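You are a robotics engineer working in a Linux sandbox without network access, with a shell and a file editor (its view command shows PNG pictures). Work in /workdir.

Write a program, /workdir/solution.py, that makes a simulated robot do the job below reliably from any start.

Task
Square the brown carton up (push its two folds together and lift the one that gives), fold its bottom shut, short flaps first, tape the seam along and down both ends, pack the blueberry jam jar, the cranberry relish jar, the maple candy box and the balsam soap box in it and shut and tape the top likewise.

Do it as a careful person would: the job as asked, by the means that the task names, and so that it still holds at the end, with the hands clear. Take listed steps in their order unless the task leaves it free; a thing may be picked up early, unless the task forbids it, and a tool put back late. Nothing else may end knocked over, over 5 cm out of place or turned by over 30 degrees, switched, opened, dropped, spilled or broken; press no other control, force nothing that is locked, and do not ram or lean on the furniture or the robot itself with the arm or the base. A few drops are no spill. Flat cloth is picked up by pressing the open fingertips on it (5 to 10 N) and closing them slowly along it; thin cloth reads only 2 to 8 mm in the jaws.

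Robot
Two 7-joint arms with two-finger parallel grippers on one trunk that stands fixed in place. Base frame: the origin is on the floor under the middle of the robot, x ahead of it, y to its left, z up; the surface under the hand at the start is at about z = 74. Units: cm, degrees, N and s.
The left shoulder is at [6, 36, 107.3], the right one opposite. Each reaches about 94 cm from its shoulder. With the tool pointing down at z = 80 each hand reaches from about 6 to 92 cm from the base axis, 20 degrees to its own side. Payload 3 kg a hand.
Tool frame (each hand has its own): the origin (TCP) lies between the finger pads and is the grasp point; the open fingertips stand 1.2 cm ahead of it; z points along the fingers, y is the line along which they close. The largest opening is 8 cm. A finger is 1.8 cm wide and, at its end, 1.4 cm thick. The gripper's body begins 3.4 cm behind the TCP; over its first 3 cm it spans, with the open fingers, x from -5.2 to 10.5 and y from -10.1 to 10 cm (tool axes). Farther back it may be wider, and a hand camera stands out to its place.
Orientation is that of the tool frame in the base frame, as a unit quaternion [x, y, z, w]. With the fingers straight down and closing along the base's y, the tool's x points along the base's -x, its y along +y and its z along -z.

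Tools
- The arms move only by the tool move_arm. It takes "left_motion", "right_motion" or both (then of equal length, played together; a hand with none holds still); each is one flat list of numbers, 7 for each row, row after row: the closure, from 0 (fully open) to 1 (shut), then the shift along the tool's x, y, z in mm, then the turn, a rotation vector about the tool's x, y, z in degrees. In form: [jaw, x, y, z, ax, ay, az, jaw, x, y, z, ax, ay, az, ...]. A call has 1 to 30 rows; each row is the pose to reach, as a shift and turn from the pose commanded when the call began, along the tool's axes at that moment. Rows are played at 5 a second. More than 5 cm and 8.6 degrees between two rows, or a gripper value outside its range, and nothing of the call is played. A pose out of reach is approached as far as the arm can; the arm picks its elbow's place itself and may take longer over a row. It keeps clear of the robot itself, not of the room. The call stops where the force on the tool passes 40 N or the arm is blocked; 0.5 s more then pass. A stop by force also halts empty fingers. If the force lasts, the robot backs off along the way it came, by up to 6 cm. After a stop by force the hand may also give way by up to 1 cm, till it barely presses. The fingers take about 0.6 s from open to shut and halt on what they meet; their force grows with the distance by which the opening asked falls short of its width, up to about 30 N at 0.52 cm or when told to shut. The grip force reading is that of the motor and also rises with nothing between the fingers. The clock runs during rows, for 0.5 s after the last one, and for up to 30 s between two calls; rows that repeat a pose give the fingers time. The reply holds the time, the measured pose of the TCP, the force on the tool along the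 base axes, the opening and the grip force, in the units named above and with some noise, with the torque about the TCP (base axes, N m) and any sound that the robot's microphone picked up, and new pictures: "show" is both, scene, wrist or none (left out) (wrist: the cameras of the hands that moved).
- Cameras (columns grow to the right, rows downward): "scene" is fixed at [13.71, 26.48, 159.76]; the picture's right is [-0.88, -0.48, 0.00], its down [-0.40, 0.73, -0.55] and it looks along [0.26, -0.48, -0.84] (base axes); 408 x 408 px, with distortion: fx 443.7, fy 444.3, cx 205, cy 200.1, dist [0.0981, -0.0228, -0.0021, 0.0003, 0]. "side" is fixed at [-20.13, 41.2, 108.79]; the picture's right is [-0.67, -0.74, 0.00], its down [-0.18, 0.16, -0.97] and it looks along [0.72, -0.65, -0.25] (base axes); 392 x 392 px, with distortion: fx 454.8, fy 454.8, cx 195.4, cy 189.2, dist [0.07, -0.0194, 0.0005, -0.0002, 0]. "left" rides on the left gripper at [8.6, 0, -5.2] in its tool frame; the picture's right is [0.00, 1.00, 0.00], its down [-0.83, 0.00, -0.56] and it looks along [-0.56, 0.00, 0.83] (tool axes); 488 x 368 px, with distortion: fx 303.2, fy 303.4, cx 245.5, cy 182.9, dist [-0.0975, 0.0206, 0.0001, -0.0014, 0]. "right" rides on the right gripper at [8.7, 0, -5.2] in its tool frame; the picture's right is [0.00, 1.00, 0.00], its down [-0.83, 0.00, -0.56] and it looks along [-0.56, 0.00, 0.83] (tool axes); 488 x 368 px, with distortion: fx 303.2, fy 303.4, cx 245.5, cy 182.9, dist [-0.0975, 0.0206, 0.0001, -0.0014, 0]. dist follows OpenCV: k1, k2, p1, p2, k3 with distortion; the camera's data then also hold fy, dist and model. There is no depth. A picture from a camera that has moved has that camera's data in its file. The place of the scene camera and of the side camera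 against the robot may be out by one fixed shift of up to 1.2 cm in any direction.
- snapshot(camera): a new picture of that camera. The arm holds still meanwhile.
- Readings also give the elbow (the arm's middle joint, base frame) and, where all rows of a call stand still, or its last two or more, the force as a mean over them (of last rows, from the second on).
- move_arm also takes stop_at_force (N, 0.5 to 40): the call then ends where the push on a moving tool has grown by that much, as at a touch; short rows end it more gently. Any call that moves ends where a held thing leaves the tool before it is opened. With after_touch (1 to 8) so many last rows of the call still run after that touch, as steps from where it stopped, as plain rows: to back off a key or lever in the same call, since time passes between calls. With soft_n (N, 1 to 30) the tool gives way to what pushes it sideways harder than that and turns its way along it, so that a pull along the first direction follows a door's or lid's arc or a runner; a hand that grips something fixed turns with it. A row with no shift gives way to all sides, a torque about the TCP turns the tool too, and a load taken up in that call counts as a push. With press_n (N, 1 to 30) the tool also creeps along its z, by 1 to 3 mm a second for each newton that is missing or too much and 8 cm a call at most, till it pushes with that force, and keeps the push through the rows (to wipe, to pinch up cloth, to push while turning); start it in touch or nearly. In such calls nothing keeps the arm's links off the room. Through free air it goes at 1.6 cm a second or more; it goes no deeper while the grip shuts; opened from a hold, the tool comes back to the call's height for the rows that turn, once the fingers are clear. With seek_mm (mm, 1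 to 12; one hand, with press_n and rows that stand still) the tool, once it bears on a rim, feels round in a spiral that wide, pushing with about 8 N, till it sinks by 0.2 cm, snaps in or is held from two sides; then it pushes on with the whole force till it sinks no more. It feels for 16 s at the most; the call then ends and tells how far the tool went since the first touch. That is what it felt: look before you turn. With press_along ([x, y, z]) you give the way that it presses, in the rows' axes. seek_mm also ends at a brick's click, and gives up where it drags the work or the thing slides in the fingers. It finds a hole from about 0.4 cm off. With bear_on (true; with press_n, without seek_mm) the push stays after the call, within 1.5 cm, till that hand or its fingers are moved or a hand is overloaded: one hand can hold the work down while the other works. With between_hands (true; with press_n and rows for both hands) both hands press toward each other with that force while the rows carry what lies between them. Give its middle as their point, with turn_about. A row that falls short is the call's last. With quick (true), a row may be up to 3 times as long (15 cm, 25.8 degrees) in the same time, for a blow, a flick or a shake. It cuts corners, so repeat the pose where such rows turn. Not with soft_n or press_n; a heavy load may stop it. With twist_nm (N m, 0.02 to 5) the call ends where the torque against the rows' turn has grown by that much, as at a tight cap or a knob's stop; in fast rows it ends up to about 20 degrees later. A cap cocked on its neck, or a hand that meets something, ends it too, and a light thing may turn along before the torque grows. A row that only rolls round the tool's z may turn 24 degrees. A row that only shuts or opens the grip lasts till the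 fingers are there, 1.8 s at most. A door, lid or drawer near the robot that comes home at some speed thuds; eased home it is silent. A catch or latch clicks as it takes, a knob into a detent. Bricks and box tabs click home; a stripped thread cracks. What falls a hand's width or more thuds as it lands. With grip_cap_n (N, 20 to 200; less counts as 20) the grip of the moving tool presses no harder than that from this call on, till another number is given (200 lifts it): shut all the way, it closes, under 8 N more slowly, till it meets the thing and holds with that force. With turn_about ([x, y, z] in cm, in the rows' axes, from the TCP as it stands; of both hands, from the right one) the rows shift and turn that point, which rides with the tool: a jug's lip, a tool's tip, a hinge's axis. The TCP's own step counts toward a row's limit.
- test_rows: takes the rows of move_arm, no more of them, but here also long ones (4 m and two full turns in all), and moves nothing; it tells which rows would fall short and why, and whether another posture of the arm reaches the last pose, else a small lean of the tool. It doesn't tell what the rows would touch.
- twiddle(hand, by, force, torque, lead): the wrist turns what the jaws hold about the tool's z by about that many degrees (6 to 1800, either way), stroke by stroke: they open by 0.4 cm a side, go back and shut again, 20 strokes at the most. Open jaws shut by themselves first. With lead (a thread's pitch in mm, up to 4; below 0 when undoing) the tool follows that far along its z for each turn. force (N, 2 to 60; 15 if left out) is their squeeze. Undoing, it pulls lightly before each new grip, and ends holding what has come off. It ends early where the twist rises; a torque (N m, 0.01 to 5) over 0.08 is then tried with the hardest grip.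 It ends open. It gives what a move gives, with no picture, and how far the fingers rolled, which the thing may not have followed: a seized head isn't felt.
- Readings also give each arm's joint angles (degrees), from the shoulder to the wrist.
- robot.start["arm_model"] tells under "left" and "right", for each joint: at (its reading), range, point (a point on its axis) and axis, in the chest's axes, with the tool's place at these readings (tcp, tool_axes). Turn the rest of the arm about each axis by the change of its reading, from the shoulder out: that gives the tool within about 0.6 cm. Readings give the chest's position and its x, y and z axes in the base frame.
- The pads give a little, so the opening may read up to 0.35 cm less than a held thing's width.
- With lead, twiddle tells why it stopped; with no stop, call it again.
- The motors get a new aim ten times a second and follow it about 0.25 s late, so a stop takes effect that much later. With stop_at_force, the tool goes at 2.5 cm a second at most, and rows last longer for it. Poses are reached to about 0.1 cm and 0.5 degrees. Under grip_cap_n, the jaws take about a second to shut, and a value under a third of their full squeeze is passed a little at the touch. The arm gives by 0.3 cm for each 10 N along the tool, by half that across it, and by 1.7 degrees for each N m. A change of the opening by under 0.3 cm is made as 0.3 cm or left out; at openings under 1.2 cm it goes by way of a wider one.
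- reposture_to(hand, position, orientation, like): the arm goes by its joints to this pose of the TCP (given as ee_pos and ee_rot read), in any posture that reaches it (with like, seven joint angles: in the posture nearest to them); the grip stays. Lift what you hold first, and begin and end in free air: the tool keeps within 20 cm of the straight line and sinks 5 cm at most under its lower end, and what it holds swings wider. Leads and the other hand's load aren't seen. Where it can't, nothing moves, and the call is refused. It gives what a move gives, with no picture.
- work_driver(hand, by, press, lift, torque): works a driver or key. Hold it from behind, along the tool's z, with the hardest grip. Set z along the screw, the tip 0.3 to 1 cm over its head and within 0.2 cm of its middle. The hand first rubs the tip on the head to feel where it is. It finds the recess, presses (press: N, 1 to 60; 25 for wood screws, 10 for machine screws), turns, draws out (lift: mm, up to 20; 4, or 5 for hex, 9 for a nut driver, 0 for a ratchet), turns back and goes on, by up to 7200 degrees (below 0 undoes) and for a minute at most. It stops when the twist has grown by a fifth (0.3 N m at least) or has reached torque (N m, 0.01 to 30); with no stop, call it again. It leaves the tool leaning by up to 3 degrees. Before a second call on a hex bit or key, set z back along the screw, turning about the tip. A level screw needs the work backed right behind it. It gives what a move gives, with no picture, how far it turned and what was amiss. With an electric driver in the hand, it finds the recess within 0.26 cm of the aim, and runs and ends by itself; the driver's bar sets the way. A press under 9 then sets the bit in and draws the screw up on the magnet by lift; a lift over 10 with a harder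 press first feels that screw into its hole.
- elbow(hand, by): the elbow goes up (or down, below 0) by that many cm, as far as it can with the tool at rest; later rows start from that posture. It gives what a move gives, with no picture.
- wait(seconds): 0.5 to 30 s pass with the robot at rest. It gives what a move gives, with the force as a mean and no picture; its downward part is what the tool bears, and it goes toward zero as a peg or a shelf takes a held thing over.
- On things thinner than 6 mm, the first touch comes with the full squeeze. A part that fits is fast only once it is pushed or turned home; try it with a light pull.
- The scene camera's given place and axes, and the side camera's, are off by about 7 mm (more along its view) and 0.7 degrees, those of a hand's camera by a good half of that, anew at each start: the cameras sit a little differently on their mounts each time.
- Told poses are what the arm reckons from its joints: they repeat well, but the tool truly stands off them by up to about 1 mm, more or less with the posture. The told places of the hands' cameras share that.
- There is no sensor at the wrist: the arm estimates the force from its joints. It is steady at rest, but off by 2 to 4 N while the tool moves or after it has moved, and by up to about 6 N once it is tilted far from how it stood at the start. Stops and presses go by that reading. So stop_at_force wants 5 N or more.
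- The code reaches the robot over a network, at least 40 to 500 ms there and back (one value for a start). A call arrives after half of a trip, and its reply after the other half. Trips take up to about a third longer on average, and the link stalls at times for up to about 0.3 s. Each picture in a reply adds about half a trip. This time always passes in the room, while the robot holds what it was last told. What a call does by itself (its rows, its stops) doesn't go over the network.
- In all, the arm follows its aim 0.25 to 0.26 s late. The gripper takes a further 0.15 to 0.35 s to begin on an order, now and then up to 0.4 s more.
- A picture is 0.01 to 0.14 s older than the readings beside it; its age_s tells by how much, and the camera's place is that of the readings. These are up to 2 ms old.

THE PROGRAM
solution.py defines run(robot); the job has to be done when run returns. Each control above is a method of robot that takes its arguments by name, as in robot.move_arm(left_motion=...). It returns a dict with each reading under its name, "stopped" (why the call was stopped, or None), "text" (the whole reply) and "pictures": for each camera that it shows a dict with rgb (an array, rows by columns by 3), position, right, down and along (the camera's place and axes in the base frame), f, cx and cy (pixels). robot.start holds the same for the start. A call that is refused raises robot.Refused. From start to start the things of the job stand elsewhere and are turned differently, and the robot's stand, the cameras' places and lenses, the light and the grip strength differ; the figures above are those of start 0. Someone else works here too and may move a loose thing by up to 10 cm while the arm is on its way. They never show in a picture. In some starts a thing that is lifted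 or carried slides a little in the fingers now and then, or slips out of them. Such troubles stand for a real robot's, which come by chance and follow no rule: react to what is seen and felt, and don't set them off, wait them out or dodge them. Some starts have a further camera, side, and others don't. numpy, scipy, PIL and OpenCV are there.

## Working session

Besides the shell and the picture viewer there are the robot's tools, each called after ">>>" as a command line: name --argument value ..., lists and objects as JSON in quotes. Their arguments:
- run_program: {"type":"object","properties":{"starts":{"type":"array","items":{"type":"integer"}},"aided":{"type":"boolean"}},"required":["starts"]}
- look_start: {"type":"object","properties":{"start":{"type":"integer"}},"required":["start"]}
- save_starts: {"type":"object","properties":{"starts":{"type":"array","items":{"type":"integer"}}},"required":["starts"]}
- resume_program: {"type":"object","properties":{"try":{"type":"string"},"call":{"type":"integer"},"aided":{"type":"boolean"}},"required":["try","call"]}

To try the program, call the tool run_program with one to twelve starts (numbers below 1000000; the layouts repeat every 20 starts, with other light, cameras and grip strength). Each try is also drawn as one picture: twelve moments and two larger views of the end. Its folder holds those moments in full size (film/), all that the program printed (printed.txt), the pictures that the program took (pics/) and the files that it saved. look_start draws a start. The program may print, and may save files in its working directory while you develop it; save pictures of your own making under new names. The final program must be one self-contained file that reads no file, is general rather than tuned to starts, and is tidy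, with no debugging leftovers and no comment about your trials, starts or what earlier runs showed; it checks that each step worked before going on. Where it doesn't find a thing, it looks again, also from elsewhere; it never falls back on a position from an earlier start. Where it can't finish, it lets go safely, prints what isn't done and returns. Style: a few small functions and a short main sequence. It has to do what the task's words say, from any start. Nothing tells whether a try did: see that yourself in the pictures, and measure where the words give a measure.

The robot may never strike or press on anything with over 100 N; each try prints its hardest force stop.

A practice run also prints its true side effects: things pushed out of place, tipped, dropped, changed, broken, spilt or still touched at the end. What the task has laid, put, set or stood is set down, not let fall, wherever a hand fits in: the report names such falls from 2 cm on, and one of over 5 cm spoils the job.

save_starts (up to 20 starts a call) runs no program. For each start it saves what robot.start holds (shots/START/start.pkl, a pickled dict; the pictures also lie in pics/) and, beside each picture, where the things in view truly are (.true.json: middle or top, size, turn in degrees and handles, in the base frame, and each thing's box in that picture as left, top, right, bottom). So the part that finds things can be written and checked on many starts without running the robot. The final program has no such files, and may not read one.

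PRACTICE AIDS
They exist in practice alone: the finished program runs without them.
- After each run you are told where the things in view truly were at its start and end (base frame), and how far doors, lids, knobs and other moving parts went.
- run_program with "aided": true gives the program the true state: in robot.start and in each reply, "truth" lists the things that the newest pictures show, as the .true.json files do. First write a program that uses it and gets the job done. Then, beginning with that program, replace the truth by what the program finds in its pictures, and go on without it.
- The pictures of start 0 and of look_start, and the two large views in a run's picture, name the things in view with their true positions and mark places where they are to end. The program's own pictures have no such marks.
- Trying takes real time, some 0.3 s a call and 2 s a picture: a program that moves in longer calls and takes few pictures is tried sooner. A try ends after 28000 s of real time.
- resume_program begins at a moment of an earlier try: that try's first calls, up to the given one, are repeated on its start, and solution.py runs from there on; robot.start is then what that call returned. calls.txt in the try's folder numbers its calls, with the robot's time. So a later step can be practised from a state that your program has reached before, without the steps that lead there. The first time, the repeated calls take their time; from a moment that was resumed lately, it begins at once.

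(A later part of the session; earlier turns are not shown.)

```bash
cd /workdir; cat src/p4.py src/p5.py
```

```text
# ---------------------------------------------------------------- setting the carton up

LYING = Shape(oblong(22.7, 26.3, 89.6), 'warm', 'not warm')     # squared, on its side
STANDING = Shape(oblong(22.7, 15.7, 100.2), 'warm', 'not warm')     # on end, all flaps straight


def sheet_route(scene):
    """Places through which the flat carton slides to where it is squared, short of what stands behind it."""
    goal = vec(max(46, scene.edge + 13), -24, -96, 0)
    behind = ~scene.free & (CELLS[..., 0] > max(scene.carton[0], scene.edge + 25))
    route = []
    for k in np.linspace(0, 1, 13)[1:]:
        place = scene.carton + (goal - scene.carton) * vec(k, k ** 0.7, k ** 1.5, 0)
        while (cells_under(place, -19.5, 19.5, 14) & behind).any() and place[0] > scene.edge + 8:
            place[0] -= 0.5
        route.append(place)
    return route


def clear_room(rig, scene, route):
    """Puts aside what the carton or the hands would run into."""
    zone = np.any([cells_under(place, -19, 19, 13.5) for place in route], 0)
    again(put_aside, rig, scene, GUN, zone | cells_under(route[-1], 0, 26, 6) | work_zone(scene.work))
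    zone |= cells_under(route[-1], -34, 0, 6) | cells_under(route[-1], -26, 0, 13)
    zone |= cells_under(scene.work, -21, 21, 24) | cells_under(scene.work, -29, 0, 16)
    for name in sorted(scene.others(GUN), key=lambda n: -scene.places[n][1]):
        again(put_aside, rig, scene, name, zone)


def view_sheet(rig, scene):
    rig.rest('left')
    for _ in range(3):
        place = find_sheet([from_above(rig, at_height(scene.carton, 118) - X * 2)], scene.carton, vec(12, 12, 35, 0))
        if place is None:
            rig.rest('right')
            place = find_sheet(survey(rig), *ANYWHERE)
            rig.rest('left')
        if place is None:
            break
        moved, scene.carton = norm((place - scene.carton)[:2]), place
        if moved < 3:
            return
    raise Trouble('the flat carton is not in sight')


def slide(rig, way):
    """Presses both hands on the flat carton and slides it along a way, at whose end the hands stand abreast."""
    def pose(hand, place, height):
        yaw = place[2] - way[-1][2] - 80
        point = at_height(place, 75.9 + height) + heading(yaw) * 13.5 * SIDE[hand] + heading(yaw + 90) * np.clip(44 - way[0][0], 0, 6)
        return Pose(point, pitched(yaw + 180, 8 * (hand == 'left')), 0.5)

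    rig.rest(*HANDS)
    rig.both(lambda h: [pose(h, way[0], 14), pose(h, way[0], 1.5)])
    rig.both(lambda h: [pose(h, way[0], -0.45)] * 2, step=0.6)
    rig.both(lambda h: [pose(h, place, -0.45) for place in way], step=1.2, swing=4)
    rig.both(lambda h: [pose(h, way[-1], 2), pose(h, way[-1], 16)])


def bring_sheet(rig, scene):
    """Brings the flat carton to where it is squared."""
    route = sheet_route(scene)
    for _ in range(6):
        clear_room(rig, scene, route)
        view_sheet(rig, scene)
        route = sheet_route(scene)
        if (abs(scene.carton - route[-1]) < vec(1.5, 1.5, 5, 1)).all():
            return
        clear_room(rig, scene, route)
        way = [scene.carton] + [place for place in route if abs(place[2] - scene.carton[2]) < 36]
        slide(rig, way)
        scene.carton = way[-1]
    raise Trouble('the flat carton does not slide into place')


def left_fold_pose(sheet, angle, squeeze, lean):
    """The left fingertips against the lower fold, while the wall there stands at angle."""
    R = turn(sheet.t, -lean) @ pitched(sheet.place[2] + 180)
    height = 1.8 * sin(lean) - 0.1      # of the fingers' edge over the hinge
    if height > 0.35 * cos(angle):
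        s = (height * cos(angle) - 0.35) / sin(angle)
    else:
        s = min(0, (0.35 * cos(angle) - height) * sin(lean) / cos(lean) - 0.35 * sin(angle))
    return Pose(sheet.at(-18.5 + squeeze + s, 0, height + 0.35) - R @ vec(-0.9, 0, 1.2), R, 0.15)


def right_fold_pose(sheet, angle, squeeze, press=0):
    """The right fingertips in the notch of the fold that rises, while its wall stands at angle."""
    R = turn(sheet.t, 6) @ pitched(sheet.place[2] + 180)
    z = 0.35 + 15 * sin(angle) + max(0, -0.35 * cos(angle)) - press
    return Pose(sheet.at(3.5 + 15 * cos(angle) - squeeze, 0, z) - R @ vec(0.9, 0, 1.2), R, 0.15)


def open_sheet(rig, sheet):
    """Pushes the two folds together, lifts the one that gives, and bends it past square since it springs back."""
    def follow(steps, step):
        rig.move({'left': [left_fold_pose(sheet, angle, squeeze, lean) for angle, squeeze, lean, _ in steps],
                  'right': [right_fold_pose(sheet, angle, squeeze, press) for angle, squeeze, _, press in steps]}, step=step)

    rig.move({'left': [raised(left_fold_pose(sheet, 2, -1, 3), 12)], 'right': [raised(right_fold_pose(sheet, 2, -1), 12)]})
    follow([(2, -1, 3, 0)], 2)
    follow([(2, 1, 3, 0)] * 3, 0.5)
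    follow([(10, 0.9, 3, 0), (15, 0.6, 3, 0), (20, 0.4, 3, 0), (20, 0.4, 3, 0)], 0.6)
    follow([(30, 0.3, 3, 0), (40, 0.2, 8, 0.05), (50, 0.15, 17, 0.1), (60, 0.15, 24, 0.1), (70, 0.1, 30, 0.15),
            (80, 0.1, 30, 0.2), (88, 0.1, 30, 0.5), (90, 0, 30, 0.8)], 0.8)
    rig.go('left', rig.here('left', Z * 2 - sheet.u * 1.5), rig.here('left', Z * 14 - sheet.u * 5), step=1.5)
    rig.go('right', *[right_fold_pose(sheet, angle, 0, min(0.8, 2.6 - angle / 60)) for angle in range(90, 136, 5)], step=0.9)
    rig.wait(8)
    rig.go('right', *[right_fold_pose(sheet, angle, 0, 0.1) for angle in range(130, 84, -5)], step=0.9)
    rig.go('right', rig.here('right', Z + sheet.u * 2), rig.here('right', Z * 8 + sheet.u * 6), step=1.5)


def share_on_table(scene, view, points):
    """The share of these points that is seen against the table, and not against the floor."""
    rays = points - view.eye
    return np.mean(view.eye[0] + rays[:, 0] * (TABLE - view.eye[2]) / rays[:, 2] > scene.edge)


def locate(rig, scene, shape, guess, shear=0, good=0.6):
    """The carton's place, seen from straight above it, or None if it has not this shape."""
    z = min(shape.outline[0, 2] + 36, 131)
    for shift in (vec(-4.5, 0, 0), vec(-5, 4, 0), vec(0, -3, 2)):
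        view = from_above(rig, at_height(guess, z) + shift)
        place, score = fit([view], shape, guess, vec(12, 12, 30, shear))
        if score > good * max(0.6, share_on_table(scene, view, placed(shape.outline, place)[0])):
            if norm((place - guess)[:2]) < 4:
                return place
            guess = place


def square_up(rig, scene):
    """Opens the flat carton into a tube, which lies on its side."""
    for _ in range(3):
        bring_sheet(rig, scene)
        sheet = Frame(scene.carton, TABLE)
        try:
            open_sheet(rig, sheet)
        except Trouble as why:
            print('squaring is tried again:', why)
            rig.both(lambda h: [rig.here(h, Z + sheet.u * SIDE[h] * 2), rig.here(h, Z * 16 + sheet.u * SIDE[h] * 5)])
        rig.rest('left')
        place = locate(rig, scene, LYING, vec(*sheet.at(-6.2, 0)[:2], scene.carton[2], 0), good=0.55)
        if place is not None:
            scene.carton = place
            return
    raise Trouble('the carton does not open')


def tip_up(rig, box, end):
    """Takes the lying carton by a short bottom flap and tips it up to stand at end."""
    middle = box.at(-0.3, 0, 7.85)
    grip = Pose(box.at(-11.5, -11.8, 12.3), pitched(box.place[2] + 90, 60), 0.65)
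    before = grip._replace(p=grip.p - grip.R[:, 2] * 5)

    def tipped(angle, lift):
        spin = turn(box.u, -angle)
        centre = at_height(middle[:2] + (end - middle[:2]) * angle / 90, TABLE + 7.85 * cos(angle) + 13.2 * sin(angle) + lift)
        return Pose(centre + spin @ (grip.p - middle), spin @ grip.R)

    rig.rest('right')
    rig.swing('left', raised(before, 10), (25, 17, 54, 135, -88, 72, -45))
    rig.go('left', before)
    rig.go('left', grip, step=1)
    rig.jaws(['left'], 1)
    if rig.opening('left') > 0.15:
        rig.attempt({'left': [tipped(angle, 0.4) for angle in range(0, 91, 10)] + [tipped(90, 0)]}, step=1.5, swing=5)
    rig.jaws(['left'], 0.7)
    p, R, _ = rig.aim['left']
    rig.attempt({'left': [Pose(p + Z * 8, turn(box.u, 30) @ R) if p[2] > 96 else Pose(p - R[:, 2] * 5)]}, step=2)
    rig.rest('left')


def stand_up(rig, scene):
    """Stands the carton bottom up."""
    for _ in range(3):
        lying = scene.carton
        end = vec(max(scene.work[0], scene.edge + 12), lying[1])
        tip_up(rig, Frame(lying, TABLE), end)
        scene.carton = locate(rig, scene, STANDING, vec(*end, lying[2] + 8, -16), shear=25)
        if scene.carton is not None:
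            return
        scene.carton = locate(rig, scene, LYING, lying, good=0.55)
        if scene.carton is None:
            break
    raise Trouble('the carton does not stand on end')


def pinch_pose(place, hand, z, jaw=None):
    """A hand over the middle of a short flap of the standing carton."""
    across = heading(place[2] + place[3])
    return Pose(Frame(place, z).at(11 * SIDE[hand], 0) + across * 0.17 * SIDE[hand], pitched(place[2] + place[3] - 90), jaw)


def true_up(rig, scene):
    """Carries the standing carton by its short flaps to the work place and makes its corners square."""
    goal = scene.work
    for _ in range(4):
        place = scene.carton
        rig.both(lambda h: [pinch_pose(place, h, 109, 0.55), pinch_pose(place, h, 103)])
        if not rig.attempt({h: [pinch_pose(place, h, 98.3)] for h in HANDS}, step=1, stop_at_force=12):
            rig.jaws(HANDS, 1)
            beyond = goal - vec(0, 0, 0, np.clip(place[3] * 0.5 + np.sign(place[3]) * 5, -14, 14))
            way = [place + (beyond - place) * k for k in np.linspace(0, 1, 6)] + [beyond, goal]
            rig.attempt({h: [pinch_pose(p, h, 98.8) for p in way] + [pinch_pose(goal, h, 98.3)] for h in HANDS}, step=1.5, swing=5)
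            rig.jaws(HANDS, 0.55)
        between = (rig.aim['left'].p + rig.aim['right'].p) / 2
        rig.both(lambda h: [rig.here(h, Z * 6)])
        rig.rest('left')
        scene.carton = locate(rig, scene, STANDING, vec(*between[:2], goal[2], 0), shear=25)
        if scene.carton is None:
            break
        if (abs(scene.carton - goal) < vec(1.5, 2, 5, 3)).all():
            return
    raise Trouble('the carton does not stand square')

# ---------------------------------------------------------------- folding and taping

BOTTOM_UP, UPRIGHT = 92.65, 85.25       # the height of the upper flaps' hinges
OVER_CARTON = [(24, 3, 70, 8), (8, 4, 90, 7), (-6, 4, 90, 7), (-15, 3, 100)]        # the gun's way to the left end
ELBOW_OUT = (-55, 10, 35, 115, 0, 70, 50)       # keeps the right arm off the left hand while taping


def outline(z):
    return Shape(oblong(22.7, 15.7, z), 'warm', 'not warm')


def find_box(rig, scene, z, shape=None, good=0.6):
    """Looks where the carton stands, shut or of the shape given. Returns its frame at the hinges' height z."""
    place = locate(rig, scene, shape or outline(z + 0.35), scene.carton * vec(1, 1, 1, 0), good=good)
    if place is None:
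        raise Trouble('the carton is not as it should be')
    scene.carton = place
    return Frame(place, z)


def find_end(rig, scene, box):
    """Finds the carton by its right end wall, which looks the same however the long flaps stand."""
    foot = [(11.35, v, TABLE, 1, 0) for v in np.linspace(-6.5, 6.5, 12)]
    corners = [(11.35, 7.85 * side, z, 0, side) for side in (-1, 1) for z in np.linspace(TABLE + 1, box.z - 2, 9)]
    view = rig.look('right', box.at(27, 0, 24), box.place[2] + 250)
    place, score = fit([view], Shape(np.array(foot + corners), 'warm', 'table'), scene.carton, vec(6, 6, 15, 0))
    if score > 0.6:
        scene.carton = place


def patch(box, s, v, z):
    steps = np.linspace(-1.5, 1.5, 9)
    return np.array([[box.at(s + a, v + b, z) for a in steps] for b in steps])


def covered(view, box, *point):
    """The share of a patch around this point of the carton's frame that shows card."""
    return view.sample(view.masks['warm'], patch(box, *point)).mean()


def flap_pose(box, hand, long, angle, face, gap=0):
    """Fingers on the outside (face 1) or the inside (face -1) of a flap that leans inward by angle."""
    inward = -SIDE[hand] * (box.t if long else box.u)
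    station = SIDE[hand] * (2 - max(angle, 0) / 17)       # the hands pass each other as the long flaps come down
    hinge = box.at(station, 7.5 * SIDE[hand]) if long else box.at(11 * SIDE[hand], 0, -0.35)
    lean = 28 + (hand == 'right') * np.clip(face * angle / 5, 0, 12) if long else 35
    R = tool_axes(inward * sin(lean) - Z * cos(lean), -box.t)
    if hand == 'right' and not long:
        R = turn(box.u, -18) @ R
    along, normal = Z * cos(angle) + inward * sin(angle), face * (Z * sin(angle) - inward * cos(angle))
    steep = -R[:, 2] @ normal
    if steep > 0:       # the fingertips touch the flap's face
        reach, off = 6.5 - min(2, 3 * steep), vec(0.9, 1.4) @ abs(normal @ R[:, :2])
    else:       # the fingers' sides touch its edge
        reach, off = 6.5, ((0.9 if long else 1.9) - 1.1 * steep) / (-R[:, 2] @ along)
    return Pose(hinge + along * reach + normal * (off + gap + 0.35 * (face > 0)) - R[:, 2] * 1.2, R, 0 if long else 1)


def sweep(rig, box, long, face, angles, step=1, **options):
    """Both hands bend a pair of flaps through these angles. Returns why they stopped short, or None."""
    return rig.attempt({h: [flap_pose(box, h, long, a, face) for a in angles] for h in HANDS}, step=step, **options)


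def tuck_pose(box, hand, angle, gap=0):
    """The inner one of the open fingers on a short flap, so that it can follow the flap into the carton."""
    inward = -SIDE[hand] * box.u
    R = turn(box.u, -22 * (hand == 'right')) @ tool_axes(inward * sin(12) - Z * cos(12), -box.t)
    along, normal = Z * cos(angle) + inward * sin(angle), Z * sin(angle) - inward * cos(angle)
    touch = box.at(11 * SIDE[hand], -2, -0.35) + along * (5 if angle < 75 else 3.6) + normal * (0.35 + gap)
    return Pose(touch - R @ vec(-0.9 * (hand == 'right'), SIDE[hand] * (5.4 if angle < 78 else 4), 1.2), R, 0)


def lift_pose(box, hand, angle, gap=0):
    """Fingers that reach in from the end under a short flap, and stay behind it as it comes up to angle."""
    outward = SIDE[hand] * box.u
    R = turn(box.u, -12 * (hand == 'right')) @ pitched(box.place[2] + 180, 50 * SIDE[hand])
    along, normal = Z * cos(angle) - outward * sin(angle), Z * sin(angle) + outward * cos(angle)
    tips = box.at(11 * SIDE[hand], 0, -0.35) + along * 5.5 + normal * np.interp(angle, (-90, -70, -45), (3.4, 2, 1.25))
    return Pose(tips + outward * gap - R[:, 2] * 1.2, R, 1)


def raise_short(rig, box):
    """Gets under the spread short flaps and bends them in so far that they spring back to upright."""
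    rig.both(lambda h: [raised(lift_pose(box, h, -90, 4), 12), lift_pose(box, h, -90, 4)])
    rig.both(lambda h: [lift_pose(box, h, a) for a in range(-90, 51, 10)], step=1.2)
    rig.both(lambda h: [lift_pose(box, h, 20), lift_pose(box, h, 0, 2), raised(lift_pose(box, h, 0, 4), 6)], step=1.5)


def fold_short(rig, box, extra):
    """Folds the short flaps in and holds them well past level so that they stay level. Fails if one sticks out."""
    rig.both(lambda h: [raised(tuck_pose(box, h, 0, 3), 8), tuck_pose(box, h, 0, 3)])
    angles = (0, 15, 30, 45, 60, 77, 79, 90, 105, 120, 135, 150)
    rig.both(lambda h: [tuck_pose(box, h, a) for a in (*angles, {'left': 165, 'right': 161}[h] + extra)], step=1)
    rig.wait(25)
    rig.both(lambda h: [tuck_pose(box, h, a) for a in (150, 130, 110, 90, 79)], step=1.5)
    rig.both(lambda h: [rig.here(h, Z * 12 + box.u * SIDE[h] * 4)], step=2.5)
    rig.rest('left')
    view = from_above(rig, at_height(box.place, 125) - X * 4.5)
    rig.rest('right')
    return all(min(covered(view, box, 15 * end, v, 2) for v in (-5, 0, 5)) < 0.5 for end in (-1, 1))


def hold_pose(box, z, s=6, v=-0.3, skew=-25):
    """The left fingertips on the long flaps; as given, one on each side of the seam."""
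    R = pitched(box.place[2] - 90 + skew, -50)
    return Pose(box.at(s, v, z + 0.35) - R @ vec(0.9, 0, 1.2), R, 0)


def hold_down(rig, box, *spot):
    """Bears on the long flaps with the left hand, at about 22 N, so that they stay shut and the carton stays put."""
    rig.go('left', hold_pose(box, -0.7, *spot), step=0.6)
    rig.go('left', rig.here('left', -Z * np.clip((22 - rig.force('left')[2]) * 0.04, -0.2, 0.8)))
    if rig.force('left')[2] < 8:
        raise Trouble('the left hand finds no flaps under it')


def fold_long(rig, box, start):
    """Folds the long flaps from the angle start and leaves the left hand on them. Fails if they catch."""
    def beside(hand, out, up):
        pose = flap_pose(box, hand, True, start, 1, 1.2)
        return pose._replace(p=pose.p + (box.t * SIDE[hand] * out + Z * up) * (start < 0))

    rig.both(lambda h: [beside(h, 0, 0)._replace(p=box.at(13 * SIDE[h], 13 * SIDE[h], 11.5)),
                        beside(h, 2.5, 5), beside(h, 2.5, 0), beside(h, 0, 0)])
    if sweep(rig, box, True, 1, range(start, 41, 10), step=0.8, stop_at_force=15) or sweep(rig, box, True, 1, (50, 60, 70, 80, 88, 96)):
        rig.both(lambda h: [rig.here(h, box.t * SIDE[h] * 2 + Z), rig.here(h, box.t * SIDE[h] * 4 + Z * 8)])
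        rig.rest(*HANDS)
        return False
    rig.go('left', rig.here('left', Z * 3), hold_pose(box, 2.5, v=-1), hold_pose(box, -0.4), step=1, swing=6)
    rig.go('right', rig.here('right', Z * 3 + box.t), rig.here('right', Z * 12 + box.t * 6), step=2)
    hold_down(rig, box)
    return True


def gun_pose(box, s, z, slope, v=0):
    """The grip on the gun that has the roller at (s, v, z) and the handle rising toward the right end by slope."""
    ahead, side = -box.u * cos(slope) - Z * sin(slope), Z * cos(slope) - box.u * sin(slope)
    under = np.cross(side, ahead)
    return Pose(box.at(s, v, z + 0.35) - ahead * 18.9 + side * 3.35 + under * 0.3,
                tool_axes(under * cos(16) + ahead * sin(16), -ahead), 1)


def check_seat(rig, scene, *way_back):
    """Lays the gun down again if it has slid in the jaws; when it sits right, its handle fills most of the picture."""
    view = rig.view('right')
    handle = np.maximum(view.masks['red'], view.light < 0.1)[:int(view.middle[1])]
    DEV('seat', handle.mean())
    if handle.mean() < 0.43:
        carry(rig, scene, *way_back)
        lay_down(rig, scene, scene.places[GUN], 10)
        raise Slip(GUN, fallen=False)


def lay_tape(rig, scene, z):
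    """Rolls a strip up the left end, along the seam and down the right end, and tears it off.

    On the ends the push has to keep growing, since the gun yields in the jaws and does not spring back.
    """
    def roll(way, step):
        carry(rig, scene, *[gun_pose(box, *point) for point in way], step=step, swing=6 if step > 2 else 4)

    if rig.resting('left') and not fold_long(rig, find_box(rig, scene, z, good=0.4), 0):
        raise Trouble('the long flaps do not fold shut')
    box = find_box(rig, scene, z, good=0.4)
    rig.swing('right', camera_at(at_height(scene.places[GUN], 112), 90), ELBOW_OUT)
    take(rig, scene, GUN)
    carry(rig, scene, raised(scene.grasp, 10))
    check_seat(rig, scene)
    roll(OVER_CARTON, 2.5)
    check_seat(rig, scene, *[gun_pose(box, *point) for point in OVER_CARTON[::-1]])
    roll([(-14.5, -1, 108), (-13.5, -5.1, 115)], 1.5)
    roll([(-11.5, -5.1, 115)] * 3, 0.4)
    roll([(-11.35, -3.5, 112), (-11.2, -2, 105), (-11, -0.7, 95)], 0.6)
    roll([(-11, 0, 85), (-11, 0.6, 76), (-10.8, 1.1, 70), (-10.5, 1.5, 70), (-10.1, 1.5, 70), (-9.8, 0.55, 70), (-9, 0.5, 72)], 0.45)
    rig.go('left', hold_pose(box, 2), hold_pose(box, 2, 2, -5.8, -12), step=1.5)
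    hold_down(rig, box, 2, -5.8, -12)
    roll([(-5, 0.4, 66), (10.6, 0.4, 66)], 0.8)
    roll([(11.4, 0.9, 68), (12.3, 0.9, 68), (12.9, 0.4, 68), (12.9, -0.3, 66), (11.5, -0.8, 62), (11.4, -0.8, 32)], 0.75)
    roll([(10.6, -0.6, 28), (10, -0.4, 25), (10, -4.5, 25)], 0.5)
    roll([(15, -4.5, 25), (20, -4, 35)], 0.8)
    roll(OVER_CARTON[:1], 2.5)
    rig.go('left', rig.here('left', Z * 5), rig.here('left', Z * 13 - box.u * 12), step=2)


def taped(rig, box):
    """Whether tape, which is more saturated than card, lies along the seam and down both ends."""
    for end, yaw, pitch in ((0, 270, 34), (-1, 195, 15), (1, 250, 34)):
        view = rig.look('right', box.at(24 * end, 0, 26), box.place[2] + yaw, pitch)
        track = [(11.35 * end, z) for z in (-1.2, -1.9, -2.6, -3.3)] if end else [(s, 0.35) for s in range(-10, 11, 2)]
        sat = view.sample(view.sat, np.array([[box.at(s, v, z) for v in (-4.5, -0.8, 0.8, 4.5)] for s, z in track]))
        DEV('contrast', sat[:, 1:3].min(1) - sat[:, ::3].mean(1))
        if (sat[:, 1:3].min(1) - sat[:, ::3].mean(1)).min() < 0.05:
            return False
    return True


def return_gun(rig, scene, zone):
    """Lays the gun where it belongs, or aside while that place is in the zone."""
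    if scene.held is None:
        take(rig, scene, GUN)
        carry(rig, scene, raised(scene.grasp, 7.5))
    lay_down(rig, scene, spare_place(scene, GUN, zone, scene.gun_home), 10)


def seal(rig, scene, z, start, zone):
    """Folds the upper flaps shut from the angle start, short ones first, and tapes them."""
    spread = start < 0
    for extra in (0, 4, 8, 8):
        box = Frame(scene.carton, z)
        rig.rest(*HANDS)
        if spread:
            raise_short(rig, box)
        spread = not fold_short(rig, box, extra)
        if not spread and fold_long(rig, box, start):
            break
        find_end(rig, scene, box)
    else:
        raise Trouble('the flaps do not fold shut')
    for _ in range(3):
        again(lay_tape, rig, scene, z)
        again(return_gun, rig, scene, zone)
        rig.rest(*HANDS)
        if taped(rig, find_box(rig, scene, z)):
            return
    raise Trouble('the tape does not lie along the seam and down both ends')


def seal_bottom(rig, scene):
    seal(rig, scene, BOTTOM_UP, 0, work_zone(scene.carton))
```

```bash
cd /workdir; cat src/p6.py src/p7.py; cat mkd.sh mkt.sh lg.sh; cat src/t8.py; ls src
```

```text
# ---------------------------------------------------------------- turning the carton over and packing it

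CLAMP_POSTURE = {'left': (-10, 56, 56, 111, 46, 30, -126), 'right': (54, 45, -80, 158, 94, 109, -168)}
# The goods in their order, each with the side or the end of the carton that it goes to.
GOODS = {'blueberry jam jar': -1, 'cranberry relish jar': 1, 'maple candy box': 1, 'balsam soap box': -1}
FLAPS = np.r_[oblong(37.8, 14.4, UPRIGHT + 0.6), oblong(21.7, 31, UPRIGHT + 0.6)]
SPREAD = Shape(FLAPS[(abs(FLAPS[:, :2]) > (12, 8.5)).any(1)], 'warm', 'not warm')      # the top flaps level


def clamp_pose(box, hand, roll, tilt, z, gap):
    """A level hand against an end wall, rolled about the carton's length."""
    inward, camera = -SIDE[hand] * box.u, turn(box.u, -roll) @ -Z
    R = tool_axes(inward * cos(tilt) + camera * sin(tilt), camera)
    edge = -0.9 * np.sign(tilt)
    return Pose(at_height(box.place, z) - inward * (11.35 + gap) + camera * edge - R @ vec(edge, 0, 1.2), R, 0.2)


def turn_over(rig, scene):
    """Rolls the carton onto its taped bottom between the two hands, and sets it where the left hand reaches into it."""
    def follow(way, **options):
        rig.both(lambda h: [clamp_pose(box, h, *point) for point in way], **options)

    def clamped():
        return (rig.force('right') - rig.force('left')) @ box.u > 10

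    for _ in range(3):
        box = find_box(rig, scene, BOTTOM_UP)
        rig.rest(*HANDS)
        for h in HANDS:
            rig.swing(h, clamp_pose(box, h, 0, 25, 100, 7), CLAMP_POSTURE[h])
        follow([(0, 25, 100, 7), (0, 9, 84.8, 2)], step=2)
        follow([(0, 9, 84.8, -0.6)] * 2, step=0.5)
        if clamped():
            break
        follow([(0, 9, 84.8, 2), (0, 25, 100, 7)])
        rig.rest(*HANDS)
    else:
        raise Trouble('the hands get no hold on the carton')
    follow([(0, 6, 91, -0.6)], step=1)
    scene.carton = vec(scene.work[0], -24, scene.work[2], 0)
    box = Frame(scene.carton, UPRIGHT)
    follow([(0, 6, 91, -0.6)], step=1, swing=2)
    follow([(roll, 6 - roll / 15, 91, -0.6) for roll in range(10, 181, 10)], swing=6)
    follow([(180, -9, 83.2, -0.6)], step=1)
    if not clamped():
        raise Trouble('the carton has left the hands')
    follow([(180, -9, 82, -0.6), (180, -9, 82, 0.6), (180, -9, 83, 2.5)], step=0.5)
    follow([(180, -25, 100, 7)], step=2.5)
    rig.rest(*HANDS)
    find_box(rig, scene, UPRIGHT, outline(UPRIGHT + 7.5))


def bend_out(rig, box, long):
    """Bends a pair of top flaps out and far down, so that they spring back to about level."""
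    def inside(hand, up):
        return raised(flap_pose(box, hand, long, 0, -1, 1.2), up)

    rig.both(lambda h: [inside(h, 0)._replace(p=box.at(15 * SIDE[h], 9 * SIDE[h] * long, 14))])
    rig.both(lambda h: [Pose(box.at(2 * SIDE[h], 7 * SIDE[h], 11))] * long + [inside(h, 3.5), inside(h, 0)])
    if not sweep(rig, box, long, -1, range(0, -161, -10)):
        sweep(rig, box, long, -1, range(-160, -69, 10), step=1.5)
    rig.both(lambda h: [rig.here(h, Z * 10)])


def open_top(rig, scene):
    """Spreads the four top flaps, so that a hand can dip into the carton."""
    for _ in range(3):
        box = Frame(scene.carton, UPRIGHT)
        bend_out(rig, box, False)
        bend_out(rig, box, True)
        rig.rest(*HANDS)
        box = find_box(rig, scene, UPRIGHT, SPREAD, good=0.3)
        if min(covered(rig.seen, box, s, v, 0.5) for s, v in ((16, -2), (-16, -2), (0, 13), (0, -13))) > 0.5:
            return
    raise Trouble('the top flaps do not stay open')


def packed_pose(box, name):
    """Where the hand lets go of one of the goods: the jars stand in the middle, the boxes lie at the ends."""
    side = GOODS[name]
    if 'jar' in name:
        return Pose(box.at(0, 3.5 * side, -5.2), pitched(box.place[2] + 90 * side, 18), 0.15)
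    return Pose(box.at(6.2 * side, 1.1, -4.5), turn(box.t, -15 * side) @ pitched(box.place[2] - 90, 10), 0.28)


def put_in(rig, scene, name):
    take(rig, scene, name, to_pack=True)
    grasp, goal = scene.grasp, packed_pose(Frame(scene.carton, UPRIGHT), name)
    between = Pose(at_height((grasp.p + goal.p) / 2, 95), pitched(80, 18))
    carry(rig, scene, Pose(at_height(grasp.p, 95)), between, Pose(at_height(goal.p, 95), goal.R))
    set_down(rig, scene, goal)
    del scene.places[name]
    rig.go('left', raised(between, 4))


def looks(view, box, name):
    """The colours at the place in the carton that one of the goods goes to."""
    spot = (0, 3.4 * GOODS[name], -5) if 'jar' in name else (7 * GOODS[name], 0, -7.5)
    return view.sample(view.tint, patch(box, *spot))


def pack(rig, scene):
    box = Frame(scene.carton, UPRIGHT)
    for name in GOODS:
        empty = looks(rig.seen, box, name)
        rig.rest('right')
        again(put_in, rig, scene, name)
        rig.rest('left')
        box = find_box(rig, scene, UPRIGHT, SPREAD, good=0.3)
        DEV('looks', abs(looks(rig.seen, box, name) - empty).sum(-1).mean())
        if abs(looks(rig.seen, box, name) - empty).sum(-1).mean() < 0.03:
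            raise Trouble(f'the {name} does not show in the carton')


def overlap(scene):
    """How far the carton stands in the way of a hand that lays the gun in its own place."""
    return 0 if scene.gun_home is None else scene.gun_home[1] + 25 - scene.carton[1]


def seal_top(rig, scene):
    seal(rig, scene, UPRIGHT, -90, work_zone(scene.carton) if overlap(scene) > 2 else cells_under(scene.carton, -13, 13, 9.5))


def put_gun_back(rig, scene):
    """Where the carton stands on the gun's own place, pushes it to the left and lays the gun there."""
    def push(by, up=0):
        R = turn(box.u, -18) @ pitched(box.place[2] + 180, 40)
        return Pose(box.at(12.8 - by, 0, up - 3), R, 0.3)

    if scene.gun_home is not None:
        box = Frame(scene.carton, UPRIGHT)
        distance = max(0, overlap(scene))
        rig.go('right', push(-2, 14), push(-2))
        rig.go('right', push(distance), push(distance - 2), step=1)
        rig.go('right', push(distance - 3, 14))
        scene.carton = np.r_[box.at(-distance, 0)[:2], box.place[2:]]
        find_box(rig, scene, UPRIGHT)
        again(return_gun, rig, scene, cells_under(scene.carton, -13, 13, 9.5))
    laid = scene.places[GUN]
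    scene.inspect(rig, GUN)
    rig.rest(*HANDS)
    if scene.gun_home is not None or norm((scene.places[GUN] - laid)[:2]) > 4 or abs(wrap(scene.places[GUN][2] - laid[2])) > 25:
        raise Trouble(f'the {GUN} does not lie in its place')


# ---------------------------------------------------------------- the job

STEPS = {'find the things': look_round,
         'square the carton up': square_up,
         'stand it bottom up': stand_up,
         'make its corners square': true_up,
         'shut and tape its bottom': seal_bottom,
         'turn it over': turn_over,
         'open its top': open_top,
         'pack the goods': pack,
         'shut and tape its top': seal_top,
         'put the tape gun back': put_gun_back}


def let_go(rig, scene):
    """Puts back what is held and takes the hands clear."""
    with suppress(Trouble):
        if scene.held:
            hand = THINGS[scene.held].hand
            carry(rig, scene, Pose(at_height(rig.aim[hand].p, max(rig.aim[hand].p[2] + 8, 103))), step=1)
            lay_down(rig, scene, scene.places[scene.held], 26)
    if scene.held:
        rig.attempt({THINGS[scene.held].hand: [rig.here(THINGS[scene.held].hand, -Z * 35)]}, step=0.5, stop_at_force=8)
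    rig.attempt({h: [Pose(jaw=0)] * 4 + [rig.here(h, Z * 12)] for h in HANDS})
    with suppress(Trouble):
        rig.rest(*HANDS)


def run(robot):
    rig, scene = Rig(robot), Scene()
    for number, step in enumerate(STEPS.values()):
        try:
            step(rig, scene)
        except Trouble as why:
            print(f'Stopped: {why}. Not done: {", ".join(list(STEPS)[number:])}.')
            let_go(rig, scene)
            return
    print('The carton is packed and taped at its bottom and top.')
#!/bin/bash
# mkd.sh [keep file]: dev build, optionally resuming after a kept step
cd /workdir; cat src/p[0-7].py src/dev.py > solution.py
[ -n "$1" ] && echo "BLOB = '$(cat $1)'" >> solution.py
cd tmp && python3 -c "import sys; sys.path.insert(0,'..'); import solution" && python3 -m pyflakes ../solution.py 2>/dev/null | grep -v redefin
#!/bin/bash
# mkt.sh test.py keepfile
cd /workdir; cat src/p[0-7].py src/dev.py src/$1 > solution.py
[ -n "$2" ] && echo "BLOB = '$(cat $2)'" >> solution.py
cd tmp && python3 -c "import sys; sys.path.insert(0,'..'); import solution" && python3 -m pyflakes ../solution.py 2>/dev/null | grep -v redefin
#!/bin/bash
# lg.sh run: condensed log
grep -v "~\|contrast\|KEEP\| locate \| packed \| hold \|heard: snap$" runs/$1/log.txt | sed -e 's/babo=90 //; s/bawa=8[0-9] //; s/frbo=90 //; s/tilt 90 //; s/stopped in //; s/the force on the tool //; s/move_arm in //' | cut -c1-${2:-190}

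def restore(robot):
    rig, scene = Rig(Spy(robot)), Scene(); RIG.append(rig); SC.append(scene)
    d = pickle.loads(zlib.decompress(base64.b64decode(BLOB))); CALLS[0] = d['calls']
    rig.aim = {h: Pose(*a) for h, a in d['aim'].items()}; rig.gains = d['gains']; rig.offset = d['offset']; scene.__dict__.update(d['scene'])
    return rig, scene
spy('find_handle', lambda r, rig: log(f'#{CALLS[0]} handle', r, round(float(LAST[0]), 2), truth_of(GUN)))
spy('lay_from_hanging', lambda r, rig, *a: log(f'#{CALLS[0]} laid', rig.opening('right'), rig.force('right')))
FIRST = (24, 3, 70, 17)
def run(robot):
    rig, scene = restore(robot); box = Frame(scene.carton, BOTTOM_UP)
    try:
        for k in KS:
            rig.swing('right', camera_at(at_height(scene.places[GUN], 112), 90), ELBOW_OUT)
            take(rig, scene, GUN); carry(rig, scene, raised(scene.grasp, 10))
            rows = rig.rows({'right': [gun_pose(box, *FIRST)]}, 2.5, 6)['right']; n = len(rows)
            rows = rig.rows({'right': [gun_pose(box, *p) for p in [FIRST] + OVER_CARTON[1:]]}, 2.5, 6)['right'][:int(k * n)]
            rig.attempt({'right': rows + [Pose(jaw=0.64)] * 7}, step=4, swing=8); rig.aim['right'] = rig.aim['right']._replace(jaw=0.64)
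            scene.held = None; rig.wait(1); rig.jaws(['right'], 0.4); rig.rest('right')
            log('DROP', k, n, rows[-1].p); right_gun(rig, scene); scene.inspect(rig, GUN); log(f'#{CALLS[0]} righted', scene.places[GUN], truth_of(GUN))
            rig.rest('right'); keep(int(k * 100) + 100, scene)
    except Trouble:
        log(traceback.format_exc()[-300:]); say('END')
KS = (0.75, 1.0, 0.5, 0.3, 1.15)
spy('draw_clear', lambda r, rig, *a: log(f'#{CALLS[0]} drawn', r, rig.force('right'), rig.measured('right', 0).p, rig.aim['right'].p))
dev.py
p0.py
p1.py
p2.py
p3.py
p4.py
p5.py
p6.py
p7.py
t1.py
t2.py
t3.py
t4.py
t5.py
t6.py
t7.py
t8.py
tr.py
```

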